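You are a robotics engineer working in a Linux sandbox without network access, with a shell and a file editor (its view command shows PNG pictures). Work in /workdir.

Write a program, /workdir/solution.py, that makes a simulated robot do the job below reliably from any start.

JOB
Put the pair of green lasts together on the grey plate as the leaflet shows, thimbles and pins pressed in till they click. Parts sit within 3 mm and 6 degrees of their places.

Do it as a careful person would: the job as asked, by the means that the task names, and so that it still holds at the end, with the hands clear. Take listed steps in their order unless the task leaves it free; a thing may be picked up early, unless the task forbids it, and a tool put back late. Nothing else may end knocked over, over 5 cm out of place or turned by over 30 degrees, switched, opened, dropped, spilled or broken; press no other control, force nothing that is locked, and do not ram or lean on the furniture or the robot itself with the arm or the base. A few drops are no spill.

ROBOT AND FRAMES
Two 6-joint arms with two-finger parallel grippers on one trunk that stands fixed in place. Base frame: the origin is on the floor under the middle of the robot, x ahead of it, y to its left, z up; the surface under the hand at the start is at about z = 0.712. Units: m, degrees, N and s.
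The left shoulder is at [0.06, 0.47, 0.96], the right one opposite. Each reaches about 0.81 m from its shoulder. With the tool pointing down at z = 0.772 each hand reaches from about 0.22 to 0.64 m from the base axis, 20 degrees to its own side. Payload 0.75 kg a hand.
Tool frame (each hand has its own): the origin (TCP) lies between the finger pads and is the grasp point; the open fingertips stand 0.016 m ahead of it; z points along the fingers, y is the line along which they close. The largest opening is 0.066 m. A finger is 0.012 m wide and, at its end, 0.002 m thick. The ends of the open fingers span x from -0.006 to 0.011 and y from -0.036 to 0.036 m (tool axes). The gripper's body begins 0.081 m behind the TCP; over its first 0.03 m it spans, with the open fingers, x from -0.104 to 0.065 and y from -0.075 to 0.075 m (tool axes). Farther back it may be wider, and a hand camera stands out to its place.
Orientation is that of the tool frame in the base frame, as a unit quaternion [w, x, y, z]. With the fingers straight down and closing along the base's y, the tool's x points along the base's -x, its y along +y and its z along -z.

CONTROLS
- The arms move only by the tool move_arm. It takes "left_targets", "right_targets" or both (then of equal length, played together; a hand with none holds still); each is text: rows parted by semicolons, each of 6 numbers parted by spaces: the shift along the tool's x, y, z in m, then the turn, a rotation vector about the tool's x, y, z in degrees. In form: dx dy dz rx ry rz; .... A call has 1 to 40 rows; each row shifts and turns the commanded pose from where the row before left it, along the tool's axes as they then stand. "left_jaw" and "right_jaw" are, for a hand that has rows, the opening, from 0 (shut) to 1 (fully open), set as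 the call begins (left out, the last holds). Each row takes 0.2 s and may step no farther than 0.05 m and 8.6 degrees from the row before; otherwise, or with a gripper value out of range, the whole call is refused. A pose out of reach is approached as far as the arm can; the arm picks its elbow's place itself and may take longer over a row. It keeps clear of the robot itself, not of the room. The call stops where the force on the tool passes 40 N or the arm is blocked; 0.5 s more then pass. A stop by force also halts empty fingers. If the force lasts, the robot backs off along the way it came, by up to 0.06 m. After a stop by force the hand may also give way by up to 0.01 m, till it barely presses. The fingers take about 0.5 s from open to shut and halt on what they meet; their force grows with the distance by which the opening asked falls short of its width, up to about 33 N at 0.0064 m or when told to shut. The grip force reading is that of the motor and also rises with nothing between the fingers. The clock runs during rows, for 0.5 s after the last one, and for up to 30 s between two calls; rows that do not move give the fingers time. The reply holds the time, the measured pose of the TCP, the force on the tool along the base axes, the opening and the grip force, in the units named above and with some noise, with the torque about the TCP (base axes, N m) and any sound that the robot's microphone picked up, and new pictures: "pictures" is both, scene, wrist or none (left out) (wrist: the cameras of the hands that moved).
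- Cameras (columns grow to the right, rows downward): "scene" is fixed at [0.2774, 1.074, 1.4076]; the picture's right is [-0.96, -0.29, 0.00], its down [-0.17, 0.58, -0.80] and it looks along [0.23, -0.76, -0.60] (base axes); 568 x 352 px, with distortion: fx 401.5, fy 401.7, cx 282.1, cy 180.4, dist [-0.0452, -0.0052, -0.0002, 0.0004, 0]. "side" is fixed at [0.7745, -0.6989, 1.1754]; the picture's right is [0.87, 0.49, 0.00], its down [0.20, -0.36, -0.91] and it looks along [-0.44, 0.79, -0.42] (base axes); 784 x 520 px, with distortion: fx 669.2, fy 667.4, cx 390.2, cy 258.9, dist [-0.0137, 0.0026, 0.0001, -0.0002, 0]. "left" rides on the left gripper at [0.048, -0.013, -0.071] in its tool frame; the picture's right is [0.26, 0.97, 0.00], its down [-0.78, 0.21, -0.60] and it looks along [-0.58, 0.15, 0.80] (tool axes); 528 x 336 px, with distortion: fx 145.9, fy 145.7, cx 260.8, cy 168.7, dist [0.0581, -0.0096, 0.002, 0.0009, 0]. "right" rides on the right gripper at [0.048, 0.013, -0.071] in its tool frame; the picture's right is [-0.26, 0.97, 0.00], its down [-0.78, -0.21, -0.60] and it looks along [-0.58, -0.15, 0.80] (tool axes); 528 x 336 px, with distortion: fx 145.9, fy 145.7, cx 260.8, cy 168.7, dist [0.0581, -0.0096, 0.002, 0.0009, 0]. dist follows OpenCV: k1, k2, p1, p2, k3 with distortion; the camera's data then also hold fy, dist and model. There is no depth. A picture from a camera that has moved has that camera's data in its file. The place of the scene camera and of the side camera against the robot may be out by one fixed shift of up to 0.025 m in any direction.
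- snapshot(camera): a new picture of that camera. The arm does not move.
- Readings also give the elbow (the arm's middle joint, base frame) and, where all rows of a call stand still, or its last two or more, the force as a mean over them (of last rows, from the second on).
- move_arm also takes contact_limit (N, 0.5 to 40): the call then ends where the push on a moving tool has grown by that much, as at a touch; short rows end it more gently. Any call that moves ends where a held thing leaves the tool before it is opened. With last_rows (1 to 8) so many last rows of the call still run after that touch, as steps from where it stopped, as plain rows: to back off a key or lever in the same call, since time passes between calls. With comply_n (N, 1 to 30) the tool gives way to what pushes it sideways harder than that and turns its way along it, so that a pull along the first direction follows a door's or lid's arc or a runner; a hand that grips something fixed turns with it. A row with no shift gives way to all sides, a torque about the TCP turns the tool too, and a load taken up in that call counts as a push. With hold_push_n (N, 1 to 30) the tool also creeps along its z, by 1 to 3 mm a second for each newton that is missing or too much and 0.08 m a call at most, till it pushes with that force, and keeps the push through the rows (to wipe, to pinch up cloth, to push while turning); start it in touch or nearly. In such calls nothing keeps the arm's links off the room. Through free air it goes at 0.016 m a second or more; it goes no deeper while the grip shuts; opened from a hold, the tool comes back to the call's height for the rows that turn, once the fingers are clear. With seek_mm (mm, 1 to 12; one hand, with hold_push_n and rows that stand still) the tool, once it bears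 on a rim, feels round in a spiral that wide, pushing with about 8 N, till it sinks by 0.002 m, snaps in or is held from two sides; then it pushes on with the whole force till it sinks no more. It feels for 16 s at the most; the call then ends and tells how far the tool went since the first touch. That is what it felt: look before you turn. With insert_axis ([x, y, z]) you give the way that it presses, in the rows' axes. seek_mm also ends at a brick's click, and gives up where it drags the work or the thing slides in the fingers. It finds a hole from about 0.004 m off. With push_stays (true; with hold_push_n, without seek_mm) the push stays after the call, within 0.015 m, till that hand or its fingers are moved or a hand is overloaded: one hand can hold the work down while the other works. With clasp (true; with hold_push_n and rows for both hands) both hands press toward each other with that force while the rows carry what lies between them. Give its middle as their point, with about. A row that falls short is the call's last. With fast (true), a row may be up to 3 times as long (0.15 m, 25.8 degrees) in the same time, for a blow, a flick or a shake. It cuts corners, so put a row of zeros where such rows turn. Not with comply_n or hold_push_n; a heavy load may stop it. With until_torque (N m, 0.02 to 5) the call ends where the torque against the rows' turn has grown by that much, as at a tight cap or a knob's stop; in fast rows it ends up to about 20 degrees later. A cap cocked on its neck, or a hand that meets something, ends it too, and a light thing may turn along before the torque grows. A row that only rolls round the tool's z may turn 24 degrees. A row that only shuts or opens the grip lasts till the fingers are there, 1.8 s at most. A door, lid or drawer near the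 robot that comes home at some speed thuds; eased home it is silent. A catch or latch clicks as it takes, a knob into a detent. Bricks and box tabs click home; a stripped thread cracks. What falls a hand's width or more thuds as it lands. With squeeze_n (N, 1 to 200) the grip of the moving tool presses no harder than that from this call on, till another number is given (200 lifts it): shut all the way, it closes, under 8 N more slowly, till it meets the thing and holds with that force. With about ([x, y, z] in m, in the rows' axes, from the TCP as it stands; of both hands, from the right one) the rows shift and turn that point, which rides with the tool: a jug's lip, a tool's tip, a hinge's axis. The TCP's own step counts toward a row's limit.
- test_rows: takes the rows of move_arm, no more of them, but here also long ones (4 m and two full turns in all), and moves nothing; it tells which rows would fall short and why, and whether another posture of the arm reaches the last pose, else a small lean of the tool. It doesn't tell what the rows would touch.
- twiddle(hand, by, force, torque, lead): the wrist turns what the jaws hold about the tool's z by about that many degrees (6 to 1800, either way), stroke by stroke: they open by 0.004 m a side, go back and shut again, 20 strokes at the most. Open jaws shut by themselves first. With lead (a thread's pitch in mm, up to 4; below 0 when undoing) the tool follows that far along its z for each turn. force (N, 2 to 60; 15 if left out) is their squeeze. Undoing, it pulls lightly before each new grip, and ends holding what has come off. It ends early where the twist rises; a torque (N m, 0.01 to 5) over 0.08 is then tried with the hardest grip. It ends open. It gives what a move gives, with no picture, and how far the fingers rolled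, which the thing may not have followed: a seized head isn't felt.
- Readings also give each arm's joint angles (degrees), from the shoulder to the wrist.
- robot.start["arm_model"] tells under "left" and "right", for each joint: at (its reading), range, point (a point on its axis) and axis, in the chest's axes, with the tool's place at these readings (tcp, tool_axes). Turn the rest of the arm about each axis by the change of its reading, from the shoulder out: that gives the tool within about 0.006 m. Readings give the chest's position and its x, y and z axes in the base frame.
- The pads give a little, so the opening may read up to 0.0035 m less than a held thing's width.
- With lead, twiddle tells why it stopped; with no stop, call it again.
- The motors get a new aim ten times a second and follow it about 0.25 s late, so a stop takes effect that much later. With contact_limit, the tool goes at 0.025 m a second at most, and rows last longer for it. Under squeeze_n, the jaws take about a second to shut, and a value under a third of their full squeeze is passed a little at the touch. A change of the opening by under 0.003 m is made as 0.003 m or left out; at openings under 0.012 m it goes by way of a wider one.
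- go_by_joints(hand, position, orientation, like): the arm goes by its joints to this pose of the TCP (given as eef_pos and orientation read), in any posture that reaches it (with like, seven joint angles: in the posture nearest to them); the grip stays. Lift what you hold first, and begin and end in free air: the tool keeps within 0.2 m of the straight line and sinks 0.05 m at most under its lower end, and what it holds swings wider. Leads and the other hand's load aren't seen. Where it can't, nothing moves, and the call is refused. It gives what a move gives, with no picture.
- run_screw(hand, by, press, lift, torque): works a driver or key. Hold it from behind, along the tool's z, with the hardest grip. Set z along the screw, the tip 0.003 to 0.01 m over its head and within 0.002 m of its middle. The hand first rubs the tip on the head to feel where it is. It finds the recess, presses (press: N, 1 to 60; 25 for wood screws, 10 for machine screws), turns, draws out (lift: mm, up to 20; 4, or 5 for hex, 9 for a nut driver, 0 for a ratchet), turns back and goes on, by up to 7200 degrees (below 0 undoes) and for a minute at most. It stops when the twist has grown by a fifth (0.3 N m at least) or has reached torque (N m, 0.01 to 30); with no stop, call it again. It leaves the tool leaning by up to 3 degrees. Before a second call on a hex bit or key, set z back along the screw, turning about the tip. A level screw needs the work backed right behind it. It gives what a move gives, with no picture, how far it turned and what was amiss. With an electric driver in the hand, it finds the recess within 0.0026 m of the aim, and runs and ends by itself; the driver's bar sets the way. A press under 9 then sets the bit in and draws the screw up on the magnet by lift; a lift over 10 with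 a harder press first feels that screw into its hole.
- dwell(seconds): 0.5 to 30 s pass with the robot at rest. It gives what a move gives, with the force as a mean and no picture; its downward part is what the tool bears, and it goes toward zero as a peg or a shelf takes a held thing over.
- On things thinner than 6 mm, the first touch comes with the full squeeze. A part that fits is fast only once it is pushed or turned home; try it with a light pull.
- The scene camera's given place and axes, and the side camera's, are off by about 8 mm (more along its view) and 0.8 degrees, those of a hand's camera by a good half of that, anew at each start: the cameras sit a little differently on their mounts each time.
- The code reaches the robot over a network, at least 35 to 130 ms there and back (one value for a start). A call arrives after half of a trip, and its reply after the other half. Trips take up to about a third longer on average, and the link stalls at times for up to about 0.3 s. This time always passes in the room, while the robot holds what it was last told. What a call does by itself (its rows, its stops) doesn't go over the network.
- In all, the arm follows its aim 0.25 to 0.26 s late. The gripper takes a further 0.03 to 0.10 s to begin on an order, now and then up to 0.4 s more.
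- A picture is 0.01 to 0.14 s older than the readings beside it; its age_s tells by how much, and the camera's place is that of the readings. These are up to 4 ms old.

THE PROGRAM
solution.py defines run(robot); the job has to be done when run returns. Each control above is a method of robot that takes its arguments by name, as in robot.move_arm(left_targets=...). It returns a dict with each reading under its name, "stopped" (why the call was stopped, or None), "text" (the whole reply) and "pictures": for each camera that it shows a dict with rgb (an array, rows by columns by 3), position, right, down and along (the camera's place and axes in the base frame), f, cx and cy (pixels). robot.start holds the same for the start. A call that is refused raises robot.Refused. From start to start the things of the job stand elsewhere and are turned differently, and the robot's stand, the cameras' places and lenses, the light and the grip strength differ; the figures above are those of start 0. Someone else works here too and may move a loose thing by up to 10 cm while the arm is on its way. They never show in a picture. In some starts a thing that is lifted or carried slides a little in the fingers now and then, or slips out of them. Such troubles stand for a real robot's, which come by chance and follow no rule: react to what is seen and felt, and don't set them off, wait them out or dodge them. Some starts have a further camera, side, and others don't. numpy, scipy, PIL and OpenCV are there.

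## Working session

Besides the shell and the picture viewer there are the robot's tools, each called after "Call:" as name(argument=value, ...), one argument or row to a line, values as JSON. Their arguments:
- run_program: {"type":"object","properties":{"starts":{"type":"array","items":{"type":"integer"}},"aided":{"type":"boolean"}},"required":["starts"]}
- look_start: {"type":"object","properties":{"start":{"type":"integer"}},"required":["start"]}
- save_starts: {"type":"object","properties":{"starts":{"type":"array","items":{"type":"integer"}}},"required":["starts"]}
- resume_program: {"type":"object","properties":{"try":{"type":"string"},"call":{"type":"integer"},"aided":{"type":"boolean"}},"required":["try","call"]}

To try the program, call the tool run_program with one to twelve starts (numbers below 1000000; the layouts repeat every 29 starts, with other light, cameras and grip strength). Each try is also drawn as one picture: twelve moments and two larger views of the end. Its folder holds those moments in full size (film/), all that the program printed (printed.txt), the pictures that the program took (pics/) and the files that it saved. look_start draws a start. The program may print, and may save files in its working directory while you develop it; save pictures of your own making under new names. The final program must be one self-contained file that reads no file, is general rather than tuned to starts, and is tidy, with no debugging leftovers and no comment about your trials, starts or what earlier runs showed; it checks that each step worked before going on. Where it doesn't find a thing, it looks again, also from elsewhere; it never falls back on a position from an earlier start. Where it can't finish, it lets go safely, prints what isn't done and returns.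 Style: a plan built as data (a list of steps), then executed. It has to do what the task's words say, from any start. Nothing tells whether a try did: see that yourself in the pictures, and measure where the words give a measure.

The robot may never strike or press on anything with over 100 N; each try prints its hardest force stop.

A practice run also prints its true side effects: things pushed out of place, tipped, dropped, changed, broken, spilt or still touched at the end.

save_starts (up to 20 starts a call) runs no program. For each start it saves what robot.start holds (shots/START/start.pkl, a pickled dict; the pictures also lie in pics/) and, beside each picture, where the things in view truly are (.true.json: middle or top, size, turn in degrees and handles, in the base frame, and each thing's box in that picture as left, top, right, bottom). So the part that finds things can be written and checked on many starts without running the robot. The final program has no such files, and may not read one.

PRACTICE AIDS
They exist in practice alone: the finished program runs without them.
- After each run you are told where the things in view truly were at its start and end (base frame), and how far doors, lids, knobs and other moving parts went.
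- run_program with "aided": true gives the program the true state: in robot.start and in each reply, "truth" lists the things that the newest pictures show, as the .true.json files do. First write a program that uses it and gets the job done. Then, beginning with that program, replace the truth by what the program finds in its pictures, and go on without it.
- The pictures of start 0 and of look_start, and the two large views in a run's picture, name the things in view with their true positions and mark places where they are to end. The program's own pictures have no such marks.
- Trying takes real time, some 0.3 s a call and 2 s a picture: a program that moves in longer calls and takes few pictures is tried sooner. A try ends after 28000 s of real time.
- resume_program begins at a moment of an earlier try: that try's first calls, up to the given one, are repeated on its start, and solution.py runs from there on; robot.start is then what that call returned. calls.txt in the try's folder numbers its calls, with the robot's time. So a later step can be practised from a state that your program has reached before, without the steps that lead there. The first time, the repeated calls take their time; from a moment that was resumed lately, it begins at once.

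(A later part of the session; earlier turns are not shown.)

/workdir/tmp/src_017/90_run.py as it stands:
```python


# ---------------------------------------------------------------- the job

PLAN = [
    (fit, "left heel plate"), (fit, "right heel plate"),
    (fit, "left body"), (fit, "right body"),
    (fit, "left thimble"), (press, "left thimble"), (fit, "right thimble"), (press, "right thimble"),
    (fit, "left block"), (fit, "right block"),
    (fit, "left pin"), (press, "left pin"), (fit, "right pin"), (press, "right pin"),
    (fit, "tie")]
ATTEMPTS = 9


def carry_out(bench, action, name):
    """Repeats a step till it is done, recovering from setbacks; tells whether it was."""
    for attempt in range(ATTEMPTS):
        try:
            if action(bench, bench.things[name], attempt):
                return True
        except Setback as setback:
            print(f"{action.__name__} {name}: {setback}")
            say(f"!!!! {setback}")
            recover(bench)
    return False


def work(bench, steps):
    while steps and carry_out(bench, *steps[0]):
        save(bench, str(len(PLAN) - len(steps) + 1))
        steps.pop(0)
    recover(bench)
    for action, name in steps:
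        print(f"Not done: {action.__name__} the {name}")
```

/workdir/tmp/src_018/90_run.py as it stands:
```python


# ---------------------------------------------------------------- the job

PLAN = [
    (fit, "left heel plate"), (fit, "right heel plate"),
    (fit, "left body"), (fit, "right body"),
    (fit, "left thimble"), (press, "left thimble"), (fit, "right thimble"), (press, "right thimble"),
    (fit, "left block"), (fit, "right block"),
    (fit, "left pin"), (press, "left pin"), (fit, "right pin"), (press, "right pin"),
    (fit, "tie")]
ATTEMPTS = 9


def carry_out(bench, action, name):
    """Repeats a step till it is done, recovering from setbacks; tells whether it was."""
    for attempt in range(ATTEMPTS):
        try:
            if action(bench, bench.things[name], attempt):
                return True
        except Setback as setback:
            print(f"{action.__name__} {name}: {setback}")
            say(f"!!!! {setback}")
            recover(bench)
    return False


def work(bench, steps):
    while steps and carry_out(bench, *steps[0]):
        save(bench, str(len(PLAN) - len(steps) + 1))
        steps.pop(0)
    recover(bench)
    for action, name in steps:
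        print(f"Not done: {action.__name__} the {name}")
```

```bash
cd /workdir && wc -l src/*.py && cat src/00_head.py src/10_geom.py src/20_models.py
```

```text
   10 src/00_head.py
  167 src/10_geom.py
   84 src/20_models.py
  258 src/30_vision.py
   60 src/35_belief.py
   97 src/40_arm.py
  234 src/45_hand.py
  146 src/50_things.py
  203 src/60_bench.py
  181 src/65_survey.py
  158 src/70_plan.py
  297 src/80_work.py
   35 src/90_run.py
 1930 total
"""Assembles a pair of two-part shoe lasts on their pairing plate.

The hand cameras find every part by its outline. One filter keeps the poses of all parts and the
calibration of both arms, so that each part is brought to its seat as seen in the same picture.
The job itself is the list PLAN at the end.
"""
import contextlib
import copy
import itertools

import cv2
import numpy as np
from scipy.spatial import KDTree

MM = 1e-3
DEG = np.pi / 180
TABLE = 0.712
UP = np.array([0.0, 0.0, 1.0])
SIGN = {"left": 1, "right": -1}


# ---------------------------------------------------------------- poses

def turn(vector):
    """Rotation matrix of a rotation vector in radians."""
    return cv2.Rodrigues(np.array(vector, float))[0]


def about(axis, degrees):
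    """Rotation matrix about the axis 'x', 'y' or 'z'."""
    return turn(np.eye(3)["xyz".index(axis)] * degrees * DEG)


def turn_vector(rotation):
    """Rotation vector of a rotation matrix, in radians."""
    skew = (rotation - rotation.T)[[2, 0, 1], [1, 2, 0]] / 2
    sine, cosine = np.linalg.norm(skew), (np.trace(rotation) - 1) / 2
    if cosine < -0.99:
        return cv2.Rodrigues(np.array(rotation))[0].ravel()
    return skew * (np.arctan2(sine, cosine) / sine if sine > 1e-12 else 1.0)


def pose(place=(0, 0, 0), rotation=np.eye(3)):
    out = np.eye(4)
    out[:3, :3], out[:3, 3] = rotation, place
    return out


def flat(x, y, yaw=0.0, z=TABLE):
    return pose((x, y, z), about("z", yaw))


def inverse(frame):
    return pose(-frame[:3, 3] @ frame[:3, :3], frame[:3, :3].T)


def carry(frame, points):
    return np.asarray(points) @ frame[:3, :3].T + frame[:3, 3]


def shifted(frame, shift):
    return pose(frame[:3, 3] + shift, frame[:3, :3])


def nudged(frame, step):
    """The frame shifted by step[:3] and turned about its own origin by step[3:]."""
    return pose(frame[:3, 3] + step[:3], turn(step[3:]) @ frame[:3, :3])


def step_to(start, end):
    """The step that nudges one frame into another."""
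    return np.r_[end[:3, 3] - start[:3, 3], turn_vector(end[:3, :3] @ start[:3, :3].T)]


def lever(arm):
    """Maps a small step about one point to the same motion about a point `arm` away."""
    out = np.eye(6)
    out[:3, 3:] = np.cross(np.eye(3), arm).T
    return out


def spread(mm, degrees, rotation=np.eye(3)):
    """Covariance of a step, from its deviations along and about the axes of `rotation`."""
    root = np.kron(np.eye(2), rotation) * np.r_[np.ones(3) * mm * MM, np.ones(3) * degrees * DEG]
    return root @ root.T


def unit(vectors):
    return vectors / (np.linalg.norm(vectors, axis=-1, keepdims=True) + 1e-15)


def heading(vector):
    return np.arctan2(vector[1], vector[0]) / DEG


def angle(a, b):
    return np.arccos(np.clip(unit(a) @ unit(b), -1, 1)) / DEG


# ---------------------------------------------------------------- meshes

# How the colour changes across an edge, from outside to inside; "any" has no fixed sense.
CUES = {"any": (0, 0, 0), "dark": (-.33, -.34, -.33), "green": (-.7, 1, -.3), "brass": (.8, .1, -.9),
        "red": (1, -.7, -.3), "bare": (.7, -1, .3)}
CUE_COLOURS = np.array(list(CUES.values()), np.float32)


class Mesh:
    """Corner points, quadrilateral faces, and edges as (point, point, face, face, cue)."""

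    def __init__(self, points, faces, edges, solid):
        self.points, self.faces, self.edges, self.solid = points, faces, edges, solid
        corners = points[faces]
        self.normals = unit(np.cross(corners[:, 2] - corners[:, 0], corners[:, 3] - corners[:, 1]))
        self.middles = corners.mean(1)
        self.triangles = np.r_[faces[solid][:, :3], faces[solid][:, [0, 2, 3]]]

    def __add__(self, other):
        p, f = len(self.points), len(self.faces)
        return Mesh(np.r_[self.points, other.points], np.r_[self.faces, other.faces + p],
                    np.r_[self.edges, other.edges + [p, p, f, f, 0]], np.r_[self.solid, other.solid])

    def moved(self, frame):
        return Mesh(carry(frame, self.points), self.faces, self.edges, self.solid)

    def plain(self):
        """The same shape without edges to look for."""
        return Mesh(self.points, self.faces, self.edges[:0], self.solid)

    def mirrored(self):
        return Mesh(self.points * [1, -1, 1], self.faces[:, ::-1], self.edges, self.solid)


def loft(rings, cue):
    """A closed solid through anticlockwise rings of points in mm, from the bottom up."""
    rings = np.array(rings, float) * MM
    ends = np.repeat(rings[[0, -1]].mean(1, keepdims=True), rings.shape[1], 1)
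    rings = np.r_[ends[:1], rings, ends[1:]]
    point = np.arange(rings.size // 3).reshape(rings.shape[:2])
    face, beside = point[:-1], np.roll(point, -1, 1)
    faces = np.stack([point[:-1], beside[:-1], beside[1:], point[1:]], -1).reshape(-1, 4)
    upright = np.stack([point[:-1], point[1:], face, np.roll(face, 1, 1)], -1)[1:-1]
    level = np.stack([point[1:-1], beside[1:-1], face[1:], face[:-1]], -1)
    edges = np.r_[upright.reshape(-1, 4), level.reshape(-1, 4)]
    edges = np.c_[edges, np.full(len(edges), list(CUES).index(cue))]
    return Mesh(rings.reshape(-1, 3), faces, edges, np.ones(len(faces), bool))


def rim(ring, cue):
    """The border of a flat patch that is seen from above only, such as the mouth of a hole."""
    n = len(ring)
    k = np.arange(n)
    faces = np.array([np.arange(4) * n // 4, [0] * 4])
    edges = np.c_[k, (k + 1) % n, 0 * k, 0 * k + 1, 0 * k + list(CUES).index(cue)]
    return Mesh(np.array(ring) * MM, faces, edges, np.zeros(2, bool))


def circle(radius, z, at=(0, 0), n=16):
    a = np.arange(n) * 2 * np.pi / n
    radius = radius * (1 + 3.3 / n ** 2)
    return np.c_[at[0] + radius * np.cos(a), at[1] + radius * np.sin(a), np.full(n, z)]


def oblong(x0, x1, y0, y1, z):
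    return np.array([[x0, y0, z], [x1, y0, z], [x1, y1, z], [x0, y1, z]], float)


def lathe(profile, cue, at=(0, 0), n=16):
    return loft([circle(radius, z, at, n) for radius, z in profile], cue)


def joined(meshes):
    return sum(meshes[1:], meshes[0])


def box(half_x, half_y, height, cue):
    return loft([oblong(-half_x, half_x, -half_y, half_y, z) for z in (0, height)], cue)


# ---------------------------------------------------------------- shapes of the parts, in mm

# Level sections of the left last: height, back, front, four sine and three cosine terms of its side.
LAST_SECTIONS = [
    (0, -56.5, 66.4, 25.4, 1.3, 3.4, -3.8, -0.4, -3.2, -3.0),
    (7, -71.5, 72.4, 27.2, 2.9, 3.1, -3.2, 0.3, -3.5, -3.4),
    (14, -73.2, 71.1, 27.5, 3.3, 3.0, -2.3, 0.0, -3.9, -3.3),
    (21, -72.7, 63.6, 26.8, 2.7, 3.1, -2.1, 0.5, -2.9, -2.7),
    (27, -71.3, 49.6, 26.4, 1.4, 3.1, -1.0, 1.0, -1.4, -1.7),
    (32.5, -70.0, 37.1, 26.0, 0.4, 2.9, -0.1, 1.1, -0.3, -0.8),
    (39, -67.3, 24.9, 23.8, -0.1, 2.3, 0.2, 1.0, -0.1, -0.1),
    (47, -64.0, 14.8, 19.5, -0.2, 2.0, 0.1, 1.0, -0.1, -0.1),
    (55, -61.2, 8.8, 16.7, -0.2, 1.9, 0.0, 1.0, 0.0, -0.2),
    (63.2, -57.1, 3.1, 13.4, 0.1, 1.2, 0.1, 1.1, -0.1, 0.0)]
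CUT, STEP, CROWN = -22.74, 32.5, 63.2
BORE, PIN_HOLE, DOWEL = (-41.0, 1.3), (-10.05, 1.3), (8.26, -4.84)
PLATE_TOP, POCKET_FLOOR, RACK_HOLES = 12.26, 9.6, (-66.6, -22.2, 22.2, 66.6)
PEGS = [(-69.87, 25.03), (-69.87, 61.42), (72.7, 18.5), (70.04, 56.1)]
# Sections of a finger: depth along the tool, its extent in x, and its extent in y beyond the jaw.
FINGER_SECTIONS = np.array([(-68, -31, 31, 8.0, 54), (-57, -29, 30, 7.3, 50), (-50, -24.6, 22.9, 6.61, 27),
                            (-12, -10.94, 14.71, 2.84, 14.26), (16.45, -0.77, 8.92, 0.15, 2.12)])


def last_section(z, back, front, *terms):
    """A ring of 40 points, of which the first 23 lie ahead of the cut."""
    cut = np.arccos((2 * CUT - back - front) / (front - back))
    a = np.r_[np.linspace(-cut, cut, 22, endpoint=False), np.linspace(cut, 2 * np.pi - cut, 18, endpoint=False)]
    side = np.c_[np.sin(np.outer(a, [1, 2, 3, 4])), np.cos(np.outer(a, [0, 1, 2]))] @ terms
    return np.c_[(back + front) / 2 + (front - back) / 2 * np.cos(a), side, np.full(40, z)]


def body_mesh():
    rings = np.array([last_section(*section) for section in LAST_SECTIONS])
    heel = rings[5:].copy()
    heel[0] += (heel[1] - heel[0]) * 0.01
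    heel[:, :23] = np.linspace(heel[:, 0], heel[:, 22], 23, axis=1)
    return (loft(np.r_[rings[:6], heel], "green") + rim(circle(6.05, CROWN, BORE), "dark") + rim(circle(3.3, STEP, PIN_HOLE), "dark")
            + lathe([(2.6, STEP), (2.6, STEP + 5.5), (1.6, STEP + 6.5)], "bare", DOWEL, 10))


def block_mesh():
    rings = [last_section(*section)[:23] for section in LAST_SECTIONS[5:]]
    return (loft(rings, "green") + rim(circle(3.55, CROWN, PIN_HOLE), "dark")).moved(pose((0, 0, -STEP * MM)))


def heel_mesh():
    a = np.linspace(90, 270, 19) * DEG
    c = np.cos(a)
    edge = np.c_[15.87 + 32.01 * c, np.sin(a) * (20.07 - 2.73 * c + 4.4 * c ** 2 - 1.84 * c ** 4)]
    studs = [lathe([(2.32, 2.2), (2.32, 11.7), (1.4, 13.1)], "any", (-0.15, y), 10) for y in (-10.23, 10.23)]
    return joined([loft([np.c_[edge, np.full(19, z)] for z in (0, 2.2)], "any")] + studs)


def thimble_mesh():
    return lathe([(3.8, -16), (5.65, -13.5), (5.65, 13), (7.8, 13), (7.8, 16)], "any") + rim(circle(3.45, 16), "dark")


def pin_mesh():
    return lathe([(1.3, -44), (2.5, -42), (2.5, 0), (6.15, 0), (6.15, 13), (4.5, 15)], "brass", n=12)


def tie_mesh():
    pegs = [lathe([(1.5, -22), (2.7, -20), (2.7, 0)], "any", (x, 0), 10) for x in (-43.3, 43.3)]
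    return joined([box(53.5, 7.75, 14, "red")] + pegs)


def rack_mesh():
    return joined([box(85.5, 14.6, 21.7, "brass")] + [rim(circle(6.55, 21.7, (x, 0)), "dark") for x in (-66.6, 66.6)])


def plate_mesh(border):
    """The plate; its border serves to find it, but is too like its shadow to measure by."""
    pegs = joined([lathe([(3.89, PLATE_TOP), (3.89, 25.94), (2.09, 30)], "brass", at, 10) for at in PEGS])
    slab = box(88, 90, PLATE_TOP, "dark") if border else box(88, 90, POCKET_FLOOR, "dark").plain()
    return slab + pegs + pegs.mirrored()


def finger_rings(opening, levels):
    """Sections of the finger on the tool's +y side at the given depths."""
    x0, x1, y0, y1 = (np.interp(levels, FINGER_SECTIONS[:, 0], column) for column in FINGER_SECTIONS.T[1:])
    half = opening / MM / 2
    return np.array([oblong(*section) for section in zip(x0, x1, y0 + half, y1 + half, levels)])
```

```bash
cd /workdir && cat src/70_plan.py src/90_run.py
```

```text
# ---------------------------------------------------------------- seats and grasps

class Seat:
    """Where a part belongs, and how it goes in; all heights count from its final place, in mm.

    It first meets its seat with the point `tip` at the height `entry`, is pushed in with up to `force`, and is
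    let go at the height `release`. Till it is near its entry it keeps `aside` of its place. It counts as fitted
    within `limits`: sideways and upward in mm, tilted and turned in degrees.
    """

    def __init__(self, bases, local, limits=None, tip=(0, 0, 0), entry=0.0, release=0.0, aside=(0, 0, 0), force=5.0):
        self.bases, self.local, self.limits, self.force = bases, local, limits, force
        self.tip, self.aside, self.entry, self.release = np.array(tip) * MM, np.array(aside) * MM, entry * MM, release * MM

    def frame(self, bench):
        frames = [bench.things[name].frame for name in self.bases] or [np.eye(4)]
        if len(frames) == 2:
            left, right = (frame[:3, 3] for frame in frames)
            frames = [pose((left + right) / 2, about("z", heading(left - right)))]
        return frames[0] @ self.local

    def error(self, bench, thing):
        """The step from a thing to the nearest of the poses in which it sits."""
        return step_to(thing.frame, thing.kind.aligned(self.frame(bench), thing.frame))


SEATS = {"tie": Seat(["left thimble", "right thimble"], at(z=16), (3, 3, 3, 5), (0, 0, -22), entry=22, force=10)}
for hand, sense in SIGN.items():
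    SEATS.update({
        f"{hand} heel plate": Seat(["plate"], at(-50.4, 43.3 * sense, POCKET_FLOOR), (4, 4, 12, 10), entry=2.7),
        f"{hand} body": Seat(["plate"], at(0, 42 * sense, PLATE_TOP), (2.6, 2.5, 2.4, 4), (-25, 0, 0), entry=11, force=10),
        f"{hand} thimble": Seat([f"{hand} body"], at(BORE[0], BORE[1] * sense, CROWN - 13), (3.5, 27, 12, 180), (0, 0, -16),
                                entry=29, release=20.5),
        f"{hand} block": Seat([f"{hand} body"], at(0.2, 0, STEP), (2.6, 2.5, 3, 5), (DOWEL[0], DOWEL[1] * sense, 0),
                              entry=8.5, aside=(4, 0, 0), force=6),
        f"{hand} pin": Seat([f"{hand} block"], at(PIN_HOLE[0], PIN_HOLE[1] * sense, CROWN - STEP), (3.5, 38, 12, 180), (0, 0, -44),
                            entry=44, release=27, force=4.5)})
FLUSH = (2.2, 0.9, 3.2, 4.5)


class Grasp:
    """A way to hold a part: where the fingertips are on it, how wide it is there, and how the tool stands, in mm and degrees.

    With a positive pitch the camera rises. The part may turn by `play` out of the plane of the jaws.
    """

    def __init__(self, point, width, yaw, pitch, roll=0, cost=0.0, play=0.7, depth=0.0, spare=14):
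        rotation = about("z", yaw) @ DOWN @ about("y", pitch) @ about("x", roll)
        self.pad = FINGERTIP - UP * depth * MM
        self.tool = pose(np.array(point) * MM - rotation @ self.pad, rotation)
        self.width, self.cost, self.play = width * MM, cost, play
        self.opening = min(self.width + spare * MM, WIDEST)
        self.hand = hand_points(self.opening)


def grasps(point, width, pitches, rolls=(0,), yaws=(0, 180), **more):
    """Grasps from both ends at all the leans given, the upright ones preferred."""
    return [Grasp(point, width, yaw, pitch, roll, abs(pitch) / 25 + abs(roll) / 6, **more)
            for yaw in yaws for pitch in pitches for roll in rolls]


def slanting_grasps(point, width):
    """Grasps of a round part that serve both while it lies and while it stands."""
    return [Grasp(point, width, 0, pitch, cost=cost + (depth < 2) * 1.5, depth=depth, spare=11) for depth in (2.2, 0.8)
            for pitch, cost in ((55, 0), (62, 0.4), (70, 1.2), (47, 0.4), (-55, 1.5), (-65, 2), (80, 3), (90, 3), (-80, 3))]


LEANS = (0, 10, -10, 20, -20, 30, -30)
GRASPS = {
    HEEL: grasps((-0.15, 0, 5.2), 25.1, LEANS, play=4)
    + [Grasp((-0.15, y, 5.2 + abs(pitch) / 25), 4.6, yaw, pitch, cost=0.8 + abs(pitch) / 25, play=8)
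       for y in (-10.2, 10.2) for yaw in range(0, 360, 45) for pitch in (0, 15, -15, 30, -30, -42)],
    THIMBLE: slanting_grasps((0, 0, 0), 11.3),
    PIN: [Grasp((0, 0, 7), 12.3, 0, pitch, cost=abs(pitch + 20) / 25 + (pitch > 0) - 2, depth=3.5)
          for pitch in (0, -10, -20, -30, -40, -48, -55, 20, 35, 50)] + slanting_grasps((0, 0, 6), 12.3),
    TIE: grasps((0, 0, 7), 15.5, LEANS + (40, -40), (0, 6, -6), depth=3.5)}
for hand, sense in SIGN.items():
    GRASPS[BODY[hand]] = grasps((-10, 1.5 * sense, 15), 52, LEANS, (0, 6, -6, 12, -12), play=3, depth=2)
    GRASPS[BLOCK[hand]] = [grasp for pitch in range(-40, 41, 5) for roll in (0, 4, -4) for grasp in grasps(
        (-16.5, 1.2 * sense, max(3, 1.2 + abs(pitch) / 12 + abs(roll) / 2)), 44, [pitch], [roll], play=4, spare=12)]
PRESSES = {kind: [Grasp((0, 0, top), 0, 0, pitch, cost=abs(pitch) / 10, spare=opening) for pitch in LEANS]
           for kind, top, opening in ((THIMBLE, 16, 7), (PIN, 15, 0))}
TUCKS = [grasps((0, 0, PLATE_TOP - POCKET_FLOOR + 0.5), 25, LEANS, yaws=(90, 270), spare=19),
         grasps((9.5, 0, PLATE_TOP - POCKET_FLOOR + 0.5), 33, LEANS, spare=19)]


def strain(side, tool, hand, terrain, rise):
    """How awkward a pose is for an arm; endless if it is out of reach or the hand would touch something."""
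    joints = joints_for(side, tool, 4)
    if joints is None or joints_for(side, shifted(tool, UP * rise), 0) is None:
        return np.inf
    points, tips = carry(tool, hand), hand[:, 2] > -0.005
    if terrain.gaps(points[tips], terrain.near).min() < 0.5 * MM or terrain.gaps(points[~tips], terrain.close).min() < 1.5 * MM:
        return np.inf
    crowding = np.interp(terrain.gaps(points[~tips], terrain.wide).min(), [-0.04, -0.005, 0.012], [5, 1.5, 0])
    limits = np.array([(50 - joints[2]) / 12, (34 - joints[4]) / 12, (abs(joints[5]) - 150) / 20])
    return crowding + np.maximum(limits, 0).sum() + abs(joints[5]) / 600 + abs(joints[2] - 90) / 120


def stance(side, kind, frame, held, hand, terrain, rise=0.05):
    """The least strain in holding a thing at a pose, and the tool's pose that gives it."""
    tools = [frame @ spin @ held for spin in kind.spins]
    return min(((strain(side, tool, hand, terrain, rise), tool) for tool in tools), key=lambda pair: pair[0])


def ways(kind, frame, terrain, choices, rise=0.05):
    """The strain of each choice of arm and grasp that can hold a thing at a pose."""
    strains = {(side, grasp): stance(side, kind, frame, grasp.tool, grasp.hand, terrain, rise)[0] for side, grasp in choices}
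    return {choice: value for choice, value in strains.items() if value < np.inf}


def cheapest(starts, ends):
    both = [(starts[choice] + ends[choice] + choice[1].cost, choice) for choice in starts if choice in ends]
    return min(both, key=lambda pair: pair[0], default=(np.inf, None))


def free_spots(bench, kind, terrain):
    """Poses at which a thing can be set down on the bench between the other things."""
    outside = terrain.outside(bench.cleared)
    (x0, y0), (x1, y1) = stretch(bench)
    for x, y, yaw in itertools.product(np.arange(x0, x1, 0.025), np.arange(y0, y1, 0.025), range(0, 360, 30)):
        frame = flat(x, y, yaw) @ kind.lies
        cells = tuple(terrain.cells(carry(frame, kind.mesh.points[::2])).T)
        if outside[cells].max() == 0 and terrain.wide[cells].max() < TABLE + MM:
            yield frame


def choose(bench, thing, seat):
    """The arm, grasp and seat for a thing's next move: its own seat, or a spot on the way where it can be taken anew."""
    kind, terrain, goal = thing.kind, bench.terrain(without=thing), seat.frame(bench)
    choices = list(itertools.product(SIGN, GRASPS[kind]))
    starts = ways(kind, thing.frame, terrain, choices)
    ends = ways(kind, shifted(goal, UP * seat.release), terrain, choices, seat.entry - seat.release + 0.02)
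    cost, choice = cheapest(starts, ends)
    if cost > 4 and kind.lies is not None:
        halfway = (thing.frame[:2, 3] + 2 * goal[:2, 3]) / 3 - [0.05, 0]
        spots = sorted(free_spots(bench, kind, terrain), key=lambda spot: np.linalg.norm(spot[:2, 3] - halfway))
        for count, spot in enumerate(spots):
            there, first = cheapest(starts, ways(kind, spot, terrain, starts))
            onward = cheapest(ways(kind, spot, terrain, ends), ends)[0] if first else np.inf
            if 2 + there / 2 + onward < cost:
                cost, choice, seat = 2 + there / 2 + onward, first, Seat([], spot)
            if cost < 3.5 + count / 60:
                break
    require(choice, f"there is no way to move the {thing.name}")
    thing.cost = cost
    return bench.arms[choice[0]], choice[1], seat


def choose_touch(bench, thing, frame, touches):
    """The arm, the way and the tool's pose for touching a thing at a pose."""
    terrain = bench.terrain(without=thing)
    strains = ways(thing.kind, frame, terrain, itertools.product(SIGN, touches), 0.04)
    require(strains, f"no hand can get at the {thing.name}")
    side, touch = min(strains, key=lambda choice: strains[choice] + 2 * choice[1].cost)
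    return bench.arms[side], touch, stance(side, thing.kind, frame, touch.tool, touch.hand, terrain, 0.04)[1]


# ---------------------------------------------------------------- the job

PLAN = [
    (survey, "plate"),
    (fit, "left heel plate"), (tuck, "left heel plate"), (fit, "right heel plate"), (tuck, "right heel plate"),
    (fit, "left body"), (fit, "right body"),
    (fit, "left thimble"), (press, "left thimble"), (fit, "right thimble"), (press, "right thimble"),
    (fit, "left block"), (fit, "right block"),
    (fit, "left pin"), (press, "left pin"), (fit, "right pin"), (press, "right pin"),
    (fit, "tie")]
ATTEMPTS = 9


def carry_out(bench, action, name):
    """Repeats a step till it is done, recovering from setbacks; tells whether it was."""
    for attempt in range(ATTEMPTS):
        try:
            if action(bench, bench.things[name], attempt):
                return True
        except Setback as setback:
            print(f"To {action.__name__} the {name}: {setback}")
            say(f"!!!! {setback}")
            recover(bench)
    return False


def work(bench, steps):
    while steps and carry_out(bench, *steps[0]):
        save(bench, str(PLAN.index(steps[0]) + 1))
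        steps.pop(0)
    recover(bench)
    for action, name in steps:
        print(f"Not done: {action.__name__} the {name}")
```

```bash
cd /workdir && cat src/80_work.py
```

```text
# ---------------------------------------------------------------- picking and placing

# Where a part is tried, in mm from where its seat is seen, till it goes in.
TRIALS = [(0, 0), (0, 0), (0, 0), (1.2, 0), (-1.2, 0), (0, 1.2), (0, -1.2)]
HOVER = 4 * MM


def sees(bench, arm, thing, leeway=None):
    fit = bench.look(arm, thing, leeway)[1]
    return fit is not None and fit.sound


def about_pads(arm, mm, degrees):
    """The doubt of a held thing that may slide and turn about the place where the fingers touch it."""
    carried = lever(arm.held.pose.value[:3, 3] - arm.grasp.pad)
    return carried @ spread(mm, degrees) @ carried.T


def grips(arm):
    return max(arm.grasp.width - 7 * MM, 1.2 * MM) < arm.opening < arm.grasp.width + 4 * MM


def watch(bench, arm):
    """Makes sure that the held thing is still in the fingers, and learns how it may have slid."""
    play, seen = arm.grasp.play + 1, []
    for eye in (arm, bench.other(arm)):
        if not eye.parked:
            seen.append(any(sees(bench, eye, arm.held, about_pads(arm, [3 * k, 0.5, 3 * k], [play, 8 * k, play])) for k in (1, 2.5)))
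            require(grips(arm), f"the {arm.held.name} has left the fingers")
    return seen


def pick(bench, arm, thing, grasp):
    """Takes a thing in a grasp and lifts it clear."""
    kind, held = thing.kind, inverse(grasp.tool)
    planned = stance(arm.side, kind, thing.frame, grasp.tool, grasp.hand, bench.terrain(without=thing))[1]

    def goal(height):
        return shifted(kind.aligned(thing.frame, planned @ held) @ grasp.tool, UP * height)

    bench.travel(arm, goal(0.02), grasp.opening, descend=False)
    for height in (0.03, 5 * MM):
        require(sees(bench, arm, thing, loose_doubt(3, 6)), f"the {thing.name} is not where it was")
        arm.approach(goal(height), grasp.pad)
    require(sees(bench, arm, thing, loose_doubt(3, 6)), f"the {thing.name} is not between the fingers")
    arm.settle(goal(0), grasp.pad, 0.9 * MM, 0.8 * MM, 6)
    note("at grasp", arm, thing, arm.miss(goal(0), grasp.pad))
    arm.grasp, thing.origin, stood = grasp, thing.frame, thing.stands
    arm.grip(min(grasp.width + 3 * MM, grasp.opening))
    arm.grip(0)
    require(grips(arm), f"the fingers have missed the {thing.name}")
    thing.pose.loosen(spread([1.5, 1.5, 0.3], [1, 1, 4]))
    thing.attach(arm)
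    thing.pose.observe(kind.aligned(held, thing.pose.value),
                       about_pads(arm, [20, 35 * grasp.width + 0.1, 20], [grasp.play, 30, grasp.play]))
    sees(bench, arm, thing)
    if stood:
        require(arm.glide(shifted(arm.tool, UP * 0.02), grasp.pad, 28, 0.03, 4 * MM) < 5 * MM, f"the {thing.name} is stuck")
    arm.rise(0.02)
    watch(bench, arm)
    note("lifted", arm, thing, step_to(kind.aligned(held, thing.pose.value), thing.pose.value))


class Delivery:
    """The way of a held thing into a seat."""

    def __init__(self, bench, arm, seat):
        self.bench, self.arm, self.seat, self.thing = bench, arm, seat, arm.held
        self.depth, self.aside = seat.entry - seat.release, seat.aside
        frame, terrain = shifted(seat.frame(bench), UP * seat.release), bench.terrain()
        for held in (inverse(self.thing.pose.value), arm.grasp.tool):
            value, self.planned = stance(arm.side, self.thing.kind, frame, held, arm.grasp.hand, terrain, self.depth + 0.02)
            if value < np.inf:
                break

    @property
    def tip(self):
        return carry(self.thing.pose.value, self.seat.tip)

    def goal(self, height):
        frame = self.thing.kind.aligned(self.seat.frame(self.bench) @ pose(self.aside), self.planned @ self.thing.pose.value)
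        return shifted(frame @ inverse(self.thing.pose.value), UP * height)

    def miss(self, height):
        return self.arm.miss(self.goal(height), self.tip)

    def askew(self):
        """Whether the thing has turned so far in the fingers that the hand has to come anew."""
        return np.linalg.norm(self.miss(0)[3:]) > 7 * DEG

    def come_near(self):
        self.bench.travel(self.arm, self.goal(self.seat.entry + 0.012), descend=False)
        for height in (0.012, HOVER + 2 * MM):
            watch(self.bench, self.arm)
            if self.askew():
                return
            self.arm.approach(self.goal(self.seat.entry + height), self.tip)

    def line_up(self, aside):
        """Hovers over the seat till the pictures agree; tells whether it came to that."""
        self.aside, height = aside, self.seat.entry + HOVER
        for _ in range(4):
            seen = watch(self.bench, self.arm)
            note(f"hover {np.array(seen, int)}", self.arm, self.thing, self.miss(height))
            if self.askew():
                return False
            off = np.hypot(*self.miss(height)[:2])
            self.arm.settle(self.goal(height), self.tip, 0.7 * MM, 2 * MM, 6)
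            if off < 2 * MM:
                break
        return True

    def lower(self):
        """Lowers the thing and tells whether it went in; if not, it is lifted off again."""
        self.arm.glide(self.goal(self.seat.release - 0.5 * MM), self.tip, self.seat.force, self.depth - 2 * MM)
        if self.seat.release:
            watch(self.bench, self.arm)
        miss = self.miss(self.seat.release)
        note("down", self.arm, self.thing, miss)
        if not self.depth or -miss[2] < max(3.5 * MM, self.depth - 5 * MM) and np.hypot(*miss[:2]) < 4 * MM:
            return True
        self.arm.rise(max(miss[2] + self.depth + HOVER, HOVER))
        return False


def place(bench, arm, seat):
    """Brings the held thing into a seat and lets it go. The other hand's camera helps with pins and after a miss."""
    thing, way = arm.held, None
    for count, trial in enumerate(TRIALS):
        if way is None or way.askew():
            way = Delivery(bench, arm, seat)
            way.come_near()
            if way.askew():
                continue
        if count or thing.stands and thing.kind is PIN:
            bench.assist(arm, carry(thing.frame, seat.tip) + UP * 5 * MM)
        if way.line_up(np.r_[trial, 0] * MM) and way.lower():
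            thing.detach()
            arm.grip(min(arm.grasp.width + 8 * MM, arm.grasp.opening))
            return arm.rise(0.03)
    raise Setback(f"the {thing.name} does not go in")


def measure(bench, thing, ways):
    """Looks at a thing that was just let go over its seat, from where the hand is and then in the given ways."""
    arm, fall = bench.worker, min(SEATS[thing.name].error(bench, thing)[2], 0)
    thing.pose.loosen(spread([1, 1, 1 - fall / MM / 2], MM / thing.kind.radius / DEG))
    thing.pose.value = shifted(thing.frame, UP * fall * 0.7)
    seen = [sees(bench, eye, thing, spread(3, 6)) for eye in (bench.other(arm), arm) if not eye.parked]
    for way in ways if any(seen) else CLOSE_VIEWS:
        if bench.aim_at(arm, thing.middle, 0.1 + thing.kind.radius, *way):
            seen.append(sees(bench, arm, thing, spread(3, 6)))
    note(f"measured {np.array(seen, int)}", arm, thing, SEATS[thing.name].error(bench, thing))
    require(any(seen[-2:]), f"the {thing.name} is not seen in its place")


def sits(bench, thing, limits, allowance=1.0):
    """Whether a thing is on its seat within limits: sideways and upward in mm, tilted and turned in degrees."""
    error = SEATS[thing.name].error(bench, thing)
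    off = np.hypot(*error[:2]) / MM, -error[2] / MM, np.hypot(*error[3:5]) / DEG, abs(error[5]) / DEG
    return bool((np.array(off) < np.array(limits) * allowance).all())


def trust_seat(bench, thing):
    """Takes in that a thing stands level on its seat."""
    thing.pose.loosen(spread([0, 0, 0.5], [0.5, 0.5, 0]))
    thing.pose.observe(nudged(thing.frame, SEATS[thing.name].error(bench, thing)), spread([3, 3, 0.1], [0.1, 0.1, 3]))


# ---------------------------------------------------------------- after a setback

def put_back(bench, arm):
    """Returns a thing that is still in the fingers to where it was taken from."""
    thing = arm.held
    if thing and grips(arm):
        racked = thing.kind.stands is not None and thing.origin[2, 2] > 0.9
        arm.rise(0.015)
        place(bench, arm, Seat([], thing.origin, tip=SEATS[thing.name].tip / MM, entry=18 * racked))


def open_hand(bench, arm):
    """Opens the fingers. What they held is reckoned to have dropped on its seat, on its old place, or between."""
    thing = arm.held
    if thing:
        thing.detach()
        below = shifted(thing.origin, (thing.frame - thing.origin)[:3, 3] * [1, 1, 0])
        near = [frame for frame in (thing.origin, SEATS[thing.name].frame(bench)) if np.hypot(*(frame - below)[:2, 3]) < 0.025]
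        thing.put((near + [below])[0], loose_doubt(10, 20))
        thing.checked, thing.fallen = False, True
    if not arm.parked:
        arm.grip(np.clip(arm.opening + 8 * MM, 0.02, WIDEST))


def recover(bench):
    """Empties the working hand and takes both arms to their resting poses."""
    arm = bench.worker
    for remedy, subject in [(put_back, arm), (open_hand, arm)] + [(Bench.park, bench.other(arm)), (Bench.park, arm)] * 2:
        try:
            remedy(bench, subject)
        except Setback as setback:
            print(f"While recovering: {setback}")
            say(f"!!!! recovering: {setback}")


# ---------------------------------------------------------------- the steps of the job

def fit(bench, thing, attempt):
    """Moves a part to its seat, or to a spot from which it can be taken there. Tells whether it now sits."""
    seat, askew, thing.measured = SEATS[thing.name], thing.measured, False
    if not askew:
        locate(bench, thing)
    if askew or not sits(bench, thing, seat.limits, 1.5):
        arm, grasp, target = choose(bench, thing, seat)
        note(f"== {thing.name} cost {thing.cost:.1f} {'seat' if target is seat else 'relay'}", arm, thing)
        pick(bench, arm, thing, grasp)
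        place(bench, arm, target)
        if target is not seat:
            return False
    final, thing.fallen = thing.kind not in (HEEL, *PRESSES), True
    measure(bench, thing, CLOSE_VIEWS * final)
    thing.seated = sits(bench, thing, seat.limits, 1.3 if attempt > 2 else 1)
    thing.measured = not thing.seated
    if thing.seated and final:
        trust_seat(bench, thing)
    return thing.seated


def tuck(bench, thing, attempt):
    """Draws the fingertips over the rim of a heel plate's pocket, both ways. Tells whether it then lies flush."""
    if not thing.seated and not fit(bench, thing, attempt):
        return False
    seat = SEATS[thing.name]

    def goal(height):
        return shifted(seat.frame(bench) @ touch.tool, UP * height)

    for touches in TUCKS:
        try:
            arm, touch, _ = choose_touch(bench, thing, seat.frame(bench), touches)
        except Setback:
            continue
        bench.travel(arm, goal(0.02), touch.opening)
        thing.pose.loosen(spread(1, 3))
        bench.look(arm)
        arm.approach(goal(5 * MM), FINGERTIP)
        arm.settle(goal(4 * MM), FINGERTIP, MM, 1.5 * MM, 4)
        arm.glide(goal(-4 * MM), FINGERTIP, LIGHT_TOUCH)
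        note("tuck", arm, thing, arm.miss(goal(0), FINGERTIP))
        arm.grip(touch.width)
        note("tucked", arm, thing, arm.miss(goal(0), FINGERTIP))
        arm.rise(0.02)
    thing.seated = False
    measure(bench, thing, CLOSE_VIEWS)
    flush = sits(bench, thing, FLUSH, 1.5 if attempt > 1 else 1)
    thing.seated = flush or attempt % 2 == 0 and sits(bench, thing, seat.limits)
    thing.measured = not thing.seated
    if flush:
        trust_seat(bench, thing)
    return flush


def press(bench, thing, attempt):
    """Pushes a thimble or a pin home with the fingertips. Tells whether it has clicked."""
    seat = SEATS[thing.name]
    if not thing.seated and not fit(bench, thing, attempt):
        return False
    arm, touch, tool = choose_touch(bench, thing, seat.frame(bench), PRESSES[thing.kind])

    def goal(height):
        top = shifted(thing.frame, UP * seat.error(bench, thing)[2]) @ touch.tool
        return pose(carry(top, FINGERTIP) - tool[:3, :3] @ FINGERTIP + UP * height, tool[:3, :3])

    def proud():
        return max(-seat.error(bench, thing)[2], 0)

    bench.travel(arm, goal(proud() + 0.015), touch.opening)
    seen = sees(bench, arm, thing, spread([2, 2, 6], 4))
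    arm.approach(goal(proud() + 4 * MM), FINGERTIP)
    thing.seated = sees(bench, arm, thing) or seen
    require(thing.seated, f"the {thing.name} is not in its hole")
    arm.settle(goal(proud() + 3 * MM), FINGERTIP, 0.7 * MM, 1.5 * MM, 5)
    snaps = arm.snaps
    note("press", arm, thing, arm.miss(goal(0), FINGERTIP))
    with contextlib.suppress(Setback):
        arm.glide(goal(-6 * MM), FINGERTIP, 30, 0.06, 3 * MM)
    note(f"pressed {arm.snaps - snaps}", arm, thing, arm.miss(goal(0), FINGERTIP))
    left = -arm.miss(goal(0), FINGERTIP)[2]
    thing.pose.loosen(spread([0.5, 0.5, 1], 1))
    thing.pose.value = shifted(thing.frame, UP * (np.clip(left, 0, proud()) - proud()))
    arm.rise(0.025)
    if arm.snaps > snaps:
        trust_seat(bench, thing)
        return True
    measure(bench, thing, CLOSE_VIEWS)
    return attempt > 1 and sits(bench, thing, (2.5, 1.2, 5, 180))
```

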